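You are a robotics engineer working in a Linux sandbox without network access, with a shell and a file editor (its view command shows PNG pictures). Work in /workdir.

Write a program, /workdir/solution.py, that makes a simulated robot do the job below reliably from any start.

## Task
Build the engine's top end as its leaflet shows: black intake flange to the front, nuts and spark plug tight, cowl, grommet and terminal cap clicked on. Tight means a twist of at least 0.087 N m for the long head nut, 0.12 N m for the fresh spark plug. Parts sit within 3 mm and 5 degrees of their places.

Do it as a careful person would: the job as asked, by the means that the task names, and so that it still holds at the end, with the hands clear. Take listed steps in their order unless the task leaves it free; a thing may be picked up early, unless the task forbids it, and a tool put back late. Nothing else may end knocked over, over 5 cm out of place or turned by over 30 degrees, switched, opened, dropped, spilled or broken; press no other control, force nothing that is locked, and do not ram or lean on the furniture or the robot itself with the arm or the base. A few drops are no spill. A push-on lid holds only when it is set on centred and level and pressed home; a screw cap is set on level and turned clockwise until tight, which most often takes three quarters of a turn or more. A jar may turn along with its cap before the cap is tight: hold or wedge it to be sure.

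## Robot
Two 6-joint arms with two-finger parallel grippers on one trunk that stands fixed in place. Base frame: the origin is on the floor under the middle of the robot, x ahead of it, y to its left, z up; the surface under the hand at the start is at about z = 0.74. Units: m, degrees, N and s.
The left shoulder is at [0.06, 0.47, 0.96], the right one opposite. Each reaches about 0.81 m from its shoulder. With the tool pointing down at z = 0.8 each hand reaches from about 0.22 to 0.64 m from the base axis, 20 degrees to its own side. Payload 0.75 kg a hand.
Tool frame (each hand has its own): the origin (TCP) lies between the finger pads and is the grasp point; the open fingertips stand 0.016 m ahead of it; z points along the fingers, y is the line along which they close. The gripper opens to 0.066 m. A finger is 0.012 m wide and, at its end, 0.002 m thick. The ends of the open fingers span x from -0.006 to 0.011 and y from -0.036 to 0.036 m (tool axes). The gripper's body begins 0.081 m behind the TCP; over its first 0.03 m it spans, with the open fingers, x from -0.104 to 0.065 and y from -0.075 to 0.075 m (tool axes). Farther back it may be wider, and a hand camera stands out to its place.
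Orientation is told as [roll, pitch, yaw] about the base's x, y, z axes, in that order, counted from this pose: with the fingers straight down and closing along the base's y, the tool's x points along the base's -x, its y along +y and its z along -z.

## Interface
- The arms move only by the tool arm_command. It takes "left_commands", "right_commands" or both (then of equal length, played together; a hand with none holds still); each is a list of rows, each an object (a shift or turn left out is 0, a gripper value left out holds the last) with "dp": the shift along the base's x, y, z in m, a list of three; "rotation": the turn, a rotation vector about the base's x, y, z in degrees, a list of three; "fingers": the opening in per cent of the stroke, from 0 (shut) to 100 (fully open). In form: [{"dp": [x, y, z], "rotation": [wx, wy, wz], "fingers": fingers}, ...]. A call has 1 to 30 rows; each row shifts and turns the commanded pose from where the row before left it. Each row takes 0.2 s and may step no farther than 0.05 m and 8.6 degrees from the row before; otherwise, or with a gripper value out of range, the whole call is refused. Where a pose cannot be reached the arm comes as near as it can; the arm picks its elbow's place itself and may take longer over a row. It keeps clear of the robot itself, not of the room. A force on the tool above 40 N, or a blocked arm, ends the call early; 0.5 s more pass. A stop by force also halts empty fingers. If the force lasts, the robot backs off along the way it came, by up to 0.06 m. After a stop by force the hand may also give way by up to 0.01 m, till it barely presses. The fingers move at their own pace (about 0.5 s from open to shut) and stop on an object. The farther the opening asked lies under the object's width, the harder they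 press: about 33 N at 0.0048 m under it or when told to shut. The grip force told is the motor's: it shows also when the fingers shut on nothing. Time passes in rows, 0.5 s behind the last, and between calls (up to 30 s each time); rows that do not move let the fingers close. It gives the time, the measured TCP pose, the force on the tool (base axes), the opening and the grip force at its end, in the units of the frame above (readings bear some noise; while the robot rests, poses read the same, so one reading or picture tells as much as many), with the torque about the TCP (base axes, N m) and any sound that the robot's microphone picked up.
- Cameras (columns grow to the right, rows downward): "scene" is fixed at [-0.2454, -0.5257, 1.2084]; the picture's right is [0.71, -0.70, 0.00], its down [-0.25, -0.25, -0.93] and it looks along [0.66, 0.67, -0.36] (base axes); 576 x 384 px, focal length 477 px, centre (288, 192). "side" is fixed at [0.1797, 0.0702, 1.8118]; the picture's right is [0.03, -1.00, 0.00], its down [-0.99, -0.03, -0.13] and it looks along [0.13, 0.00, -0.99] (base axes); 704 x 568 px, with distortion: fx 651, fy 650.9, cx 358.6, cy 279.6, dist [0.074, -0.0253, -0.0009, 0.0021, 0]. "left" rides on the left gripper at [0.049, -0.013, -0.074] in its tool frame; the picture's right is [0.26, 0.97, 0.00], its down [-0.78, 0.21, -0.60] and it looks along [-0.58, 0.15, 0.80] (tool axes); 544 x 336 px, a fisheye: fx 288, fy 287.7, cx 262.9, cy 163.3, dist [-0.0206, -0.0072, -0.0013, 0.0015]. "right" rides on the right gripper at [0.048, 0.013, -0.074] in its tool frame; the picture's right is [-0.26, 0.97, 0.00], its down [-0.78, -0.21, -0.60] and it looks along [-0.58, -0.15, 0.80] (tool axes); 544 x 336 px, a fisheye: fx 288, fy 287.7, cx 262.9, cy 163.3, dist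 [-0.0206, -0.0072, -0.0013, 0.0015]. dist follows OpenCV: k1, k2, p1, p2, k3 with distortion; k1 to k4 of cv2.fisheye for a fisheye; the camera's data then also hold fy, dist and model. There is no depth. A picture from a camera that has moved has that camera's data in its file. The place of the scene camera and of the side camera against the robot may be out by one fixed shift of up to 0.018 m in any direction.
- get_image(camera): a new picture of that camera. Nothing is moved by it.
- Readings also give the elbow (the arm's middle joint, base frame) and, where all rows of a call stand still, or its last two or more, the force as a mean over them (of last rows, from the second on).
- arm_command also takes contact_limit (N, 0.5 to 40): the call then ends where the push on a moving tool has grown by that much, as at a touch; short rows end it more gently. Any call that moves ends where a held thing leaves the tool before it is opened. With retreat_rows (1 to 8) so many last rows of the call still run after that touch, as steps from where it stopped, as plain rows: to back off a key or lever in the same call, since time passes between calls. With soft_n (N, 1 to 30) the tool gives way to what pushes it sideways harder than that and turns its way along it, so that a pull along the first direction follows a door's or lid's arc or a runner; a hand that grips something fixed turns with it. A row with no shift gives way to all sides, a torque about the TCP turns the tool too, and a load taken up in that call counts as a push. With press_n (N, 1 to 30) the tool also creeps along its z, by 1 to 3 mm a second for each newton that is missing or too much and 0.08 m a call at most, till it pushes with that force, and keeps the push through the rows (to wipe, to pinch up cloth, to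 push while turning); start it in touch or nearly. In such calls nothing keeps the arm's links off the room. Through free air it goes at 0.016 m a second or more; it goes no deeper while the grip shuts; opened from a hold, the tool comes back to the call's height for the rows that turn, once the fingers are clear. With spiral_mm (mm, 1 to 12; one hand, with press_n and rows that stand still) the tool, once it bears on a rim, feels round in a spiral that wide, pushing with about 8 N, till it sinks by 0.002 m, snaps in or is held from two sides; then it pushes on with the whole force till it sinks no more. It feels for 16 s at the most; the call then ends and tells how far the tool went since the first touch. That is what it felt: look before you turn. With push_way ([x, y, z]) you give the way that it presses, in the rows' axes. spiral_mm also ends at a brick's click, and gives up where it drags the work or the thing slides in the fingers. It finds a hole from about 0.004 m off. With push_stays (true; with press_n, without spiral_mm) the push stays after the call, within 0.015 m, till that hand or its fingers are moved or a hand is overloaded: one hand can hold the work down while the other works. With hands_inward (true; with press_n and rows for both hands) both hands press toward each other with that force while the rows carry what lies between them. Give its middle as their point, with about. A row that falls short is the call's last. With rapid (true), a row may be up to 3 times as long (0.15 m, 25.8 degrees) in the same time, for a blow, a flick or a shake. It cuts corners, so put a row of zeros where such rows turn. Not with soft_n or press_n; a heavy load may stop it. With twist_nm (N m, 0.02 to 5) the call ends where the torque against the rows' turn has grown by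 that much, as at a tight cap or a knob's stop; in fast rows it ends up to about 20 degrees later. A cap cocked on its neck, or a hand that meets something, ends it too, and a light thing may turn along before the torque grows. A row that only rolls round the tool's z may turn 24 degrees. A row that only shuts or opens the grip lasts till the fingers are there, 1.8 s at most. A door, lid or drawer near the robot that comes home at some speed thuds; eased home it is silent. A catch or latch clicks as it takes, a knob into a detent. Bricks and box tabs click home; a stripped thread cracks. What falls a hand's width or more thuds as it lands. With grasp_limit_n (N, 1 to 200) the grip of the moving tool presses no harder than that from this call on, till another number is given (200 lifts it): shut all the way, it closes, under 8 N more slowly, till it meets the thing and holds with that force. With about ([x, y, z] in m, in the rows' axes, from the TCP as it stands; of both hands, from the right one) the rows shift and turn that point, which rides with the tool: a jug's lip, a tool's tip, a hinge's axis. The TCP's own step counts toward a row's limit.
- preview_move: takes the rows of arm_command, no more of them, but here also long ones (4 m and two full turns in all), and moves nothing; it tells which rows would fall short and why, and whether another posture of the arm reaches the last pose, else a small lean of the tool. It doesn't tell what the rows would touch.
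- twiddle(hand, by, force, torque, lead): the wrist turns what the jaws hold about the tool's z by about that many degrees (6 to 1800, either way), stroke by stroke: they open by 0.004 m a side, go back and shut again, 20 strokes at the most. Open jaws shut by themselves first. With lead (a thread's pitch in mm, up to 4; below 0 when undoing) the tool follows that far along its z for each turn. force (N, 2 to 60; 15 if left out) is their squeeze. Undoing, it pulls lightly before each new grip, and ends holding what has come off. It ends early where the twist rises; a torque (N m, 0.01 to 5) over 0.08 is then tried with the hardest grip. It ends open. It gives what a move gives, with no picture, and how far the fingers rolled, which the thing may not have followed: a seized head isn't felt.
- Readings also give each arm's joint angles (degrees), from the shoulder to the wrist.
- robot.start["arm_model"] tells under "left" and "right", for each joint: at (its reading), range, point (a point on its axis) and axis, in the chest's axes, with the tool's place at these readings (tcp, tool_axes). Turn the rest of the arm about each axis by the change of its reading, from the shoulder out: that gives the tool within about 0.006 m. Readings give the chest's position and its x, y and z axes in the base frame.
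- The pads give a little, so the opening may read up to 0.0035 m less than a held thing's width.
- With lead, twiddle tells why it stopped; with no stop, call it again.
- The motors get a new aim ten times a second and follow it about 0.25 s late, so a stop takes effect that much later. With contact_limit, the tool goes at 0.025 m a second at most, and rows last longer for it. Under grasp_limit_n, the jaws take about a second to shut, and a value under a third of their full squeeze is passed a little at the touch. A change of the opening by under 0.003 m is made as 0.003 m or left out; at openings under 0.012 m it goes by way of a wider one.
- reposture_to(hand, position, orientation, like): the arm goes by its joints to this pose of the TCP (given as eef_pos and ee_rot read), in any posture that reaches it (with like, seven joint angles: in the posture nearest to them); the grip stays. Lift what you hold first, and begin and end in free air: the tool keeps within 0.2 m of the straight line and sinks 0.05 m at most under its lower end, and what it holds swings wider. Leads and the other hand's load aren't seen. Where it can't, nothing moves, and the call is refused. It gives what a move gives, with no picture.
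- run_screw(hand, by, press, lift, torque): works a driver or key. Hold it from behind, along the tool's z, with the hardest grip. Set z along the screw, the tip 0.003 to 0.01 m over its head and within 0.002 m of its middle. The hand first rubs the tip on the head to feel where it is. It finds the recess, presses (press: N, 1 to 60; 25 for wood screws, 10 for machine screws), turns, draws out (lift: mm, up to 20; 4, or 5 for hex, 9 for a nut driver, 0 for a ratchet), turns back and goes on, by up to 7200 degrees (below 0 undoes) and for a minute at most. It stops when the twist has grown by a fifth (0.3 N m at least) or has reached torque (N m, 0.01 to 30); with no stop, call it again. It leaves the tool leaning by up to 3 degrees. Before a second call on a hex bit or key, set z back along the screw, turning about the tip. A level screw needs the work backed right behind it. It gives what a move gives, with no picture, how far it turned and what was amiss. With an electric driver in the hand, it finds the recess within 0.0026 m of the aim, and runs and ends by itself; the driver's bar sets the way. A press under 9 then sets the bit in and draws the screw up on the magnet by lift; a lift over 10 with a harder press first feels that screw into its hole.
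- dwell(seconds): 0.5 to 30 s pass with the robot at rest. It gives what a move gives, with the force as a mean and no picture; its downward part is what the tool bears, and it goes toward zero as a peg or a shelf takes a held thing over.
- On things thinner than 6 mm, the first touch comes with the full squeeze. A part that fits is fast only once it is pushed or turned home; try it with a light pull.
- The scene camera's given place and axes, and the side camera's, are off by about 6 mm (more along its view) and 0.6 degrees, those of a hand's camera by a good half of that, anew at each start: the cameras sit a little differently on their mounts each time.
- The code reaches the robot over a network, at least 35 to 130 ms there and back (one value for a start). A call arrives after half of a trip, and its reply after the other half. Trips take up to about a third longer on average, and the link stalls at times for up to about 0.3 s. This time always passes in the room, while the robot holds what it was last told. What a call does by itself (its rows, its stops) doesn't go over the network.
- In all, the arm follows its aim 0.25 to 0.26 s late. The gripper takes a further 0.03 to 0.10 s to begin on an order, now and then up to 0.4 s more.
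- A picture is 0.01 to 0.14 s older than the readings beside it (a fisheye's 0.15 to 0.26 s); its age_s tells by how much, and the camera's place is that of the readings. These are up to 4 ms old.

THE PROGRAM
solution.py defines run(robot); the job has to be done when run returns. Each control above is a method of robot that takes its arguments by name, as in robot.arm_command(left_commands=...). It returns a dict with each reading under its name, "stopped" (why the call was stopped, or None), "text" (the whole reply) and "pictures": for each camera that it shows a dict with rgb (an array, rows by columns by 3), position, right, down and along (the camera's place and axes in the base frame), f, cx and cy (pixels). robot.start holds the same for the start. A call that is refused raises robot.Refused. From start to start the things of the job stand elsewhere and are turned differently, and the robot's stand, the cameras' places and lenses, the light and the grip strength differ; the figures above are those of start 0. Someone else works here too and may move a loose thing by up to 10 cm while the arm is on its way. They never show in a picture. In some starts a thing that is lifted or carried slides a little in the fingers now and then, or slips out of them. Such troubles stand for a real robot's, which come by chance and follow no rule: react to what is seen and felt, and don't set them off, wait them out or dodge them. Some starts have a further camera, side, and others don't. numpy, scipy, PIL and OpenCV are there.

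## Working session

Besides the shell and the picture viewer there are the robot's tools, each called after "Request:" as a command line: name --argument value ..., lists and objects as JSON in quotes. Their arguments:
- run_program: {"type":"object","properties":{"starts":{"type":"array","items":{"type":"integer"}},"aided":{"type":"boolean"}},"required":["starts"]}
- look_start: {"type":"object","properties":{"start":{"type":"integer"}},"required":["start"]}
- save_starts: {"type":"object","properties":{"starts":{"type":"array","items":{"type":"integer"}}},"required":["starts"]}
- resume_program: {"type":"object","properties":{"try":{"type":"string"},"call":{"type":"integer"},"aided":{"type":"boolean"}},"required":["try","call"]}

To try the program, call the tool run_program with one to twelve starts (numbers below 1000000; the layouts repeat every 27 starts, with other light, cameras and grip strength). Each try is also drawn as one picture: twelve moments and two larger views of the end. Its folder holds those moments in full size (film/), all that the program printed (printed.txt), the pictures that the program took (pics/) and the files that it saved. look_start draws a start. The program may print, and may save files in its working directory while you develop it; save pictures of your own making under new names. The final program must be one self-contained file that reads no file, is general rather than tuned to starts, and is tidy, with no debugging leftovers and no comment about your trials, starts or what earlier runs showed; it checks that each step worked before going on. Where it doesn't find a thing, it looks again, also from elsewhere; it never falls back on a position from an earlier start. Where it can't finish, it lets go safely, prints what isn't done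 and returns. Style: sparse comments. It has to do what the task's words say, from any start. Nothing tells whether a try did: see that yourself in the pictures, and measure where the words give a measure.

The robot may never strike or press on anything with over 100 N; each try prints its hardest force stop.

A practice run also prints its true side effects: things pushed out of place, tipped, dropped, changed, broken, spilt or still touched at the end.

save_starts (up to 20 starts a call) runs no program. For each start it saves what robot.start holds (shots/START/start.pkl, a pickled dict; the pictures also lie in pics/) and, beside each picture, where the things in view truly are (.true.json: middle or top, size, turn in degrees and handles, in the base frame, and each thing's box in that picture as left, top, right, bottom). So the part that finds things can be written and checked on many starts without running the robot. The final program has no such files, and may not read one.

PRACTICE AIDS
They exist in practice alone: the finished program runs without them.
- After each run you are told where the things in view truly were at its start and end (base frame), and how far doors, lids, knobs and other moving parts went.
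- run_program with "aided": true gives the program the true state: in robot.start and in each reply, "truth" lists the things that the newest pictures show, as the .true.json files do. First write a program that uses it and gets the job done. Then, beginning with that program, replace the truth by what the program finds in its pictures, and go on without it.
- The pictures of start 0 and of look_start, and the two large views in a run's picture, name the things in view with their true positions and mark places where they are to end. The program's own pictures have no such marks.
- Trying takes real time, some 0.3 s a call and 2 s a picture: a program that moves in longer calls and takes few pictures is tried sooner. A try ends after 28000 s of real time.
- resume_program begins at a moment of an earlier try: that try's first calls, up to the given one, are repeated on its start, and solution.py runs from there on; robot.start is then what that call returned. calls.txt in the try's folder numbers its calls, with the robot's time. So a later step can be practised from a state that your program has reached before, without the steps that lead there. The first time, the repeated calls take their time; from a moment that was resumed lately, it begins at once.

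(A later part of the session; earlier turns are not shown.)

View /workdir/w/s1025.png

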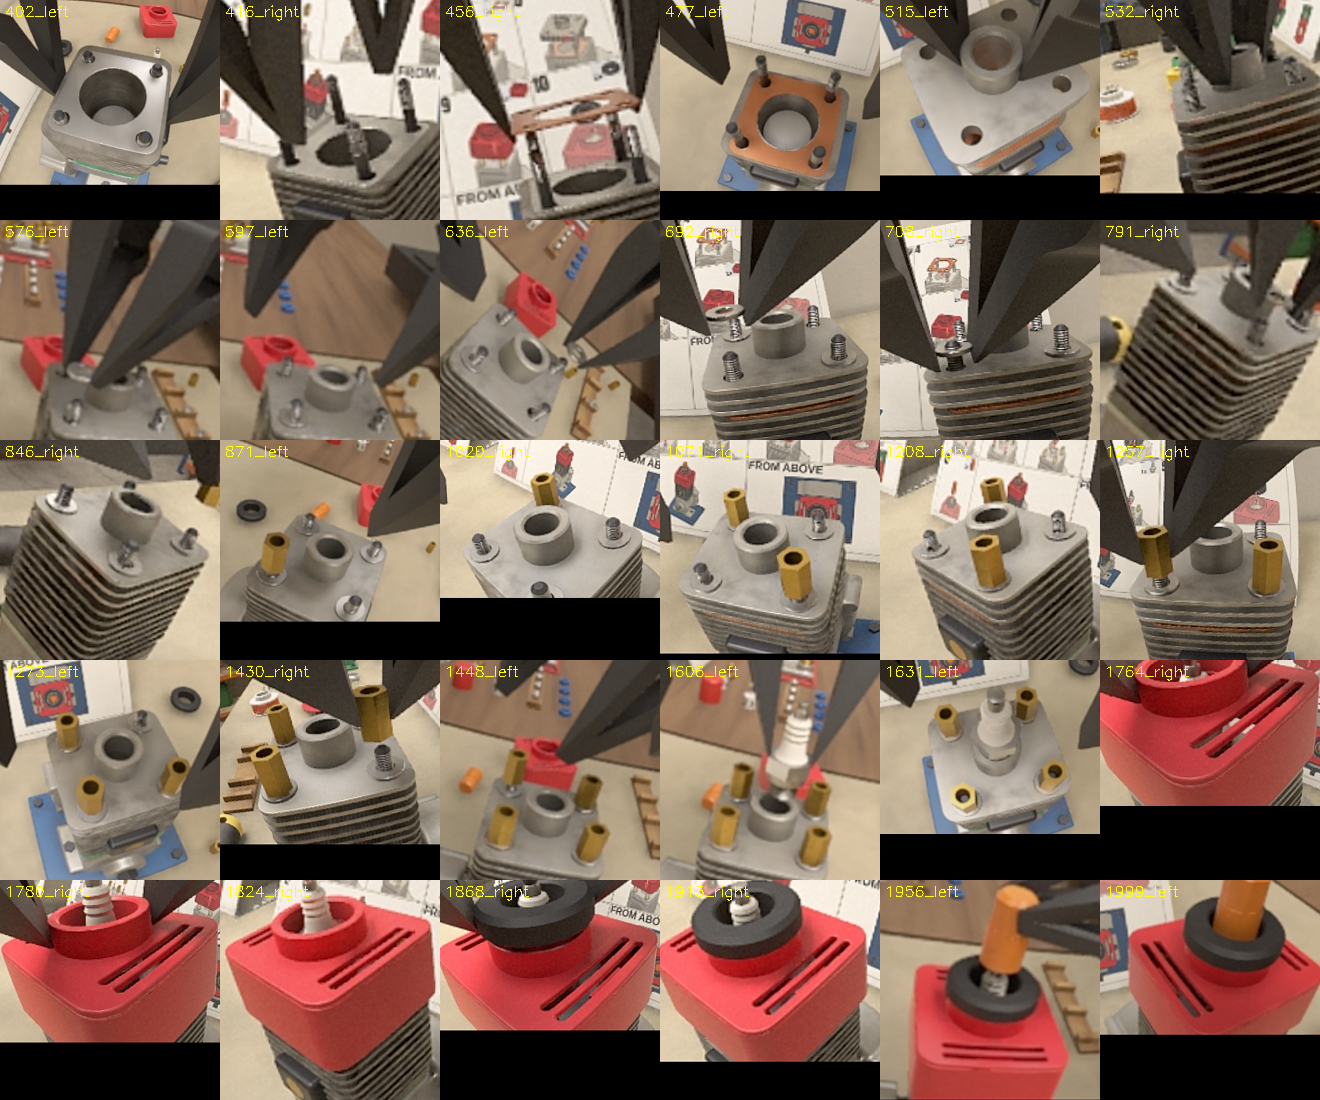

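View /workdir/w/s1030.png

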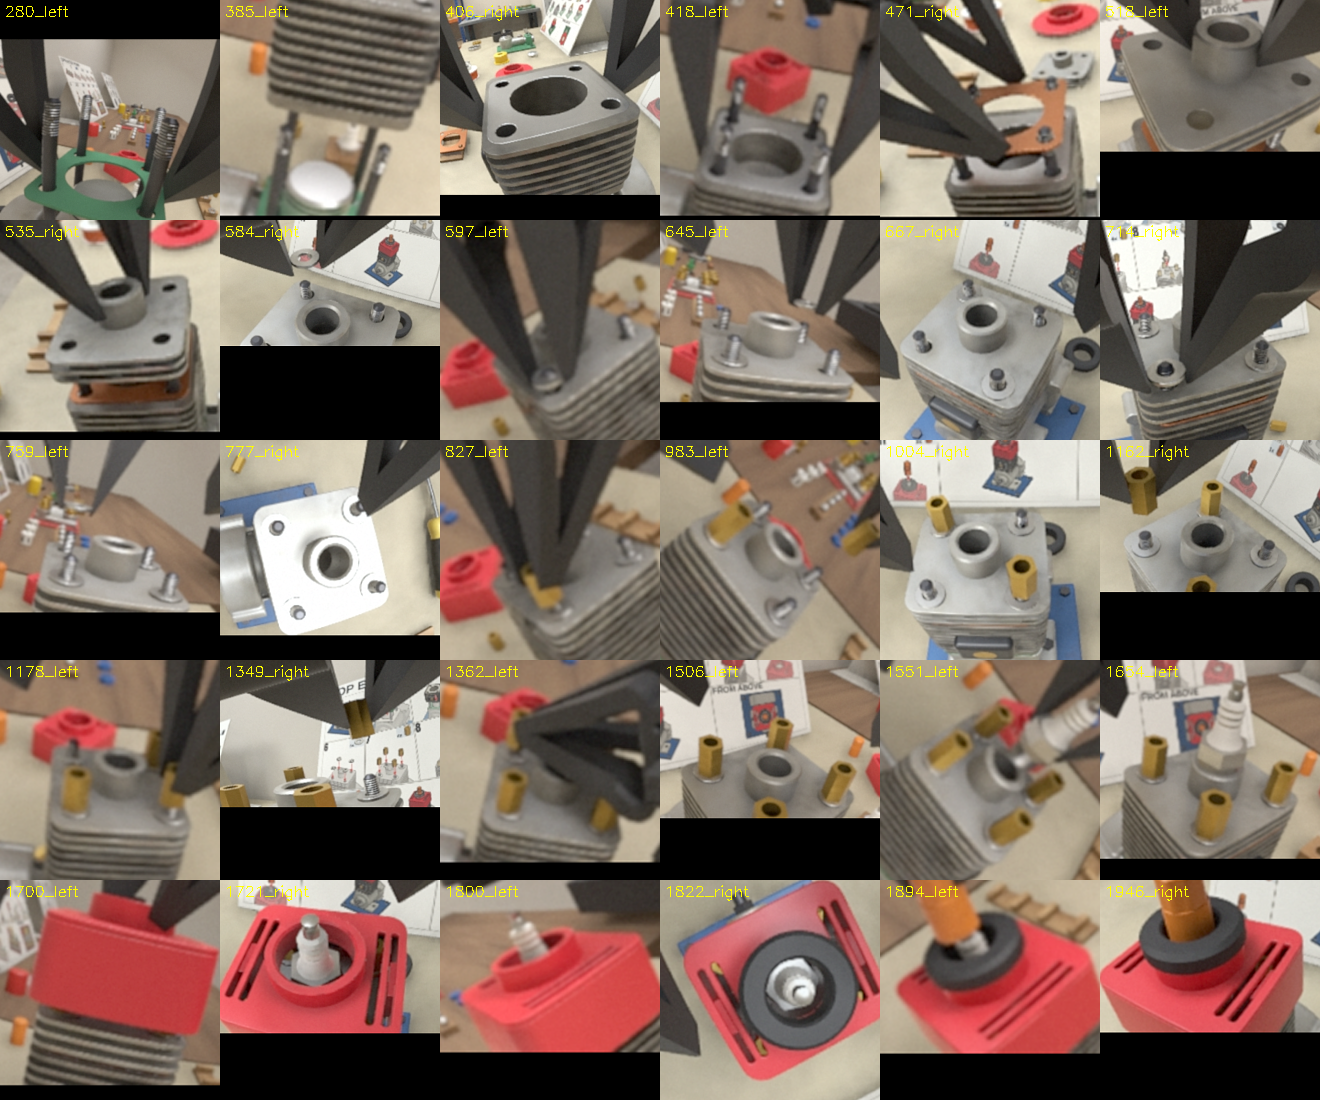

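View /workdir/w/s1031.png

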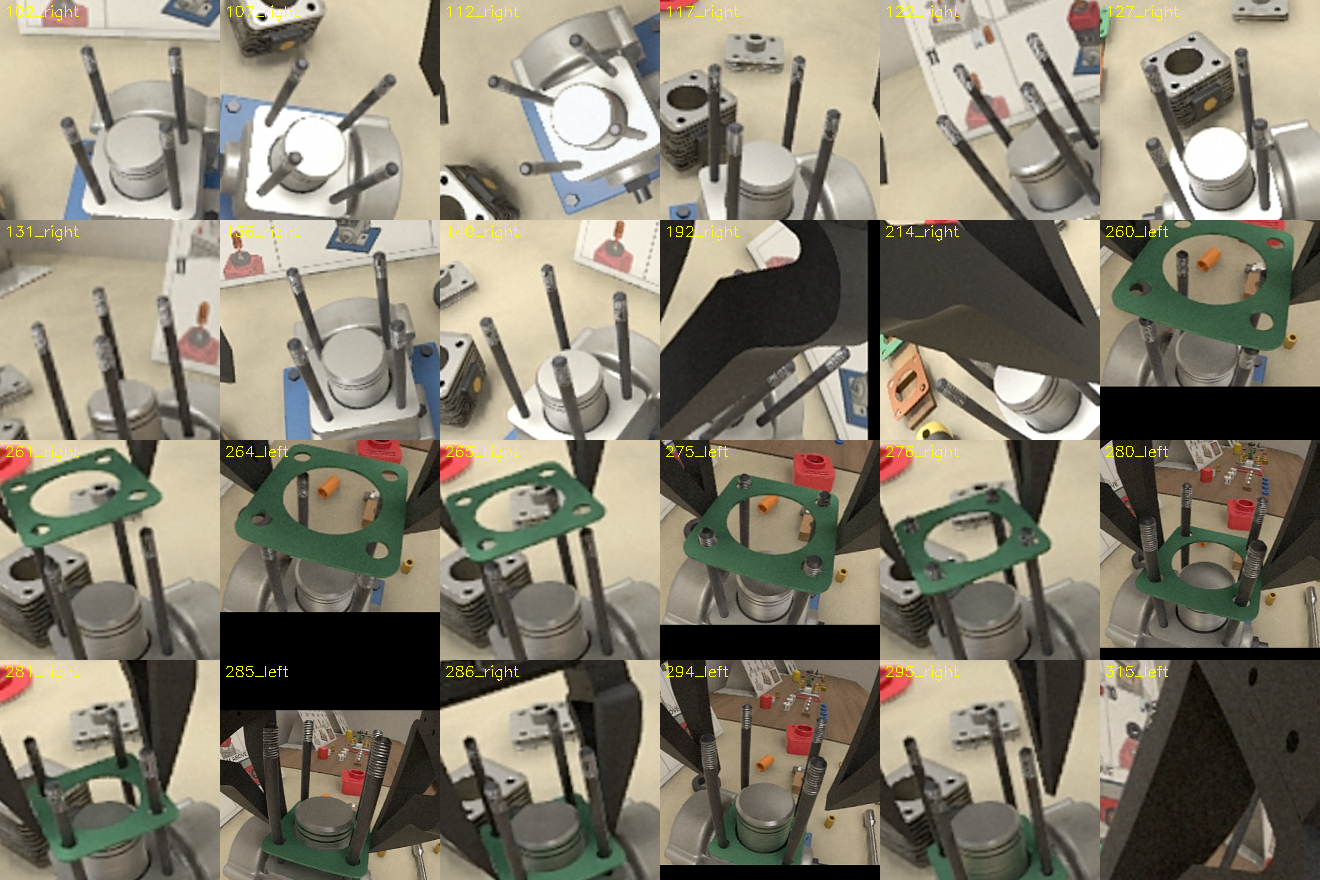

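```bash
cd /workdir && python w/seq.py 69 1031 440 -20 872 420 720 18 50 w/s1031.png; cat runs/068_start*/printed.txt runs/069_start*/printed.txt | sort | uniq -c | sort -rn; echo; echo slips: $(cat runs/06[89]_start*/printed.txt | grep -c slipped) in $(grep -l slipped runs/06[89]_start*/printed.txt | wc -l) tries; for d in runs/06[89]_start*; do cmp -s $d/solution.py solution.py || echo differs $d; done; python -m py_compile solution.py && echo ok
```

```text
40
     24 The top end is built.
      4 Trying again: the grommet slipped from the fingers.
      3 Trying again: the washer slipped from the fingers.
      3 Trying again: the washer seems to have moved.
      3 Trying again: the nut is no longer where it was.
      3 Trying again: the copper gasket slipped from the fingers.
      3 Trying again: the barrel slipped from the fingers.
      2 Trying again: the barrel is no longer where it was.
      1 Trying again: the washer has turned in the fingers.
      1 Trying again: the washer does not go on.
      1 Trying again: the terminal cap slipped from the fingers.
      1 Trying again: the head slipped from the fingers.
      1 Trying again: the grommet seems to have moved.
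      1 Trying again: the fingers missed the spark plug.
      1 Trying again: the fingers missed the grommet.
      1 Trying again: the cowl is no longer where it was.
      1 Trying again: the barrel seems to have moved.

slips: 15 in 9 tries
ok
```

View /workdir/w/s1031.png

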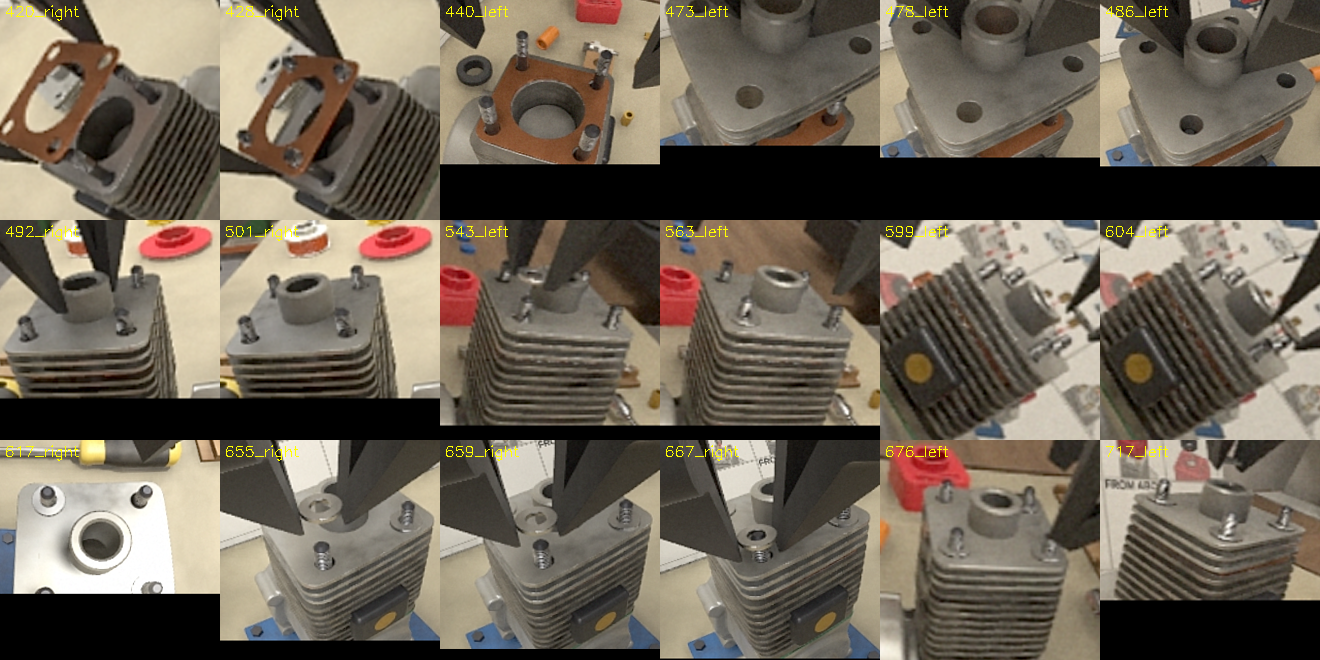

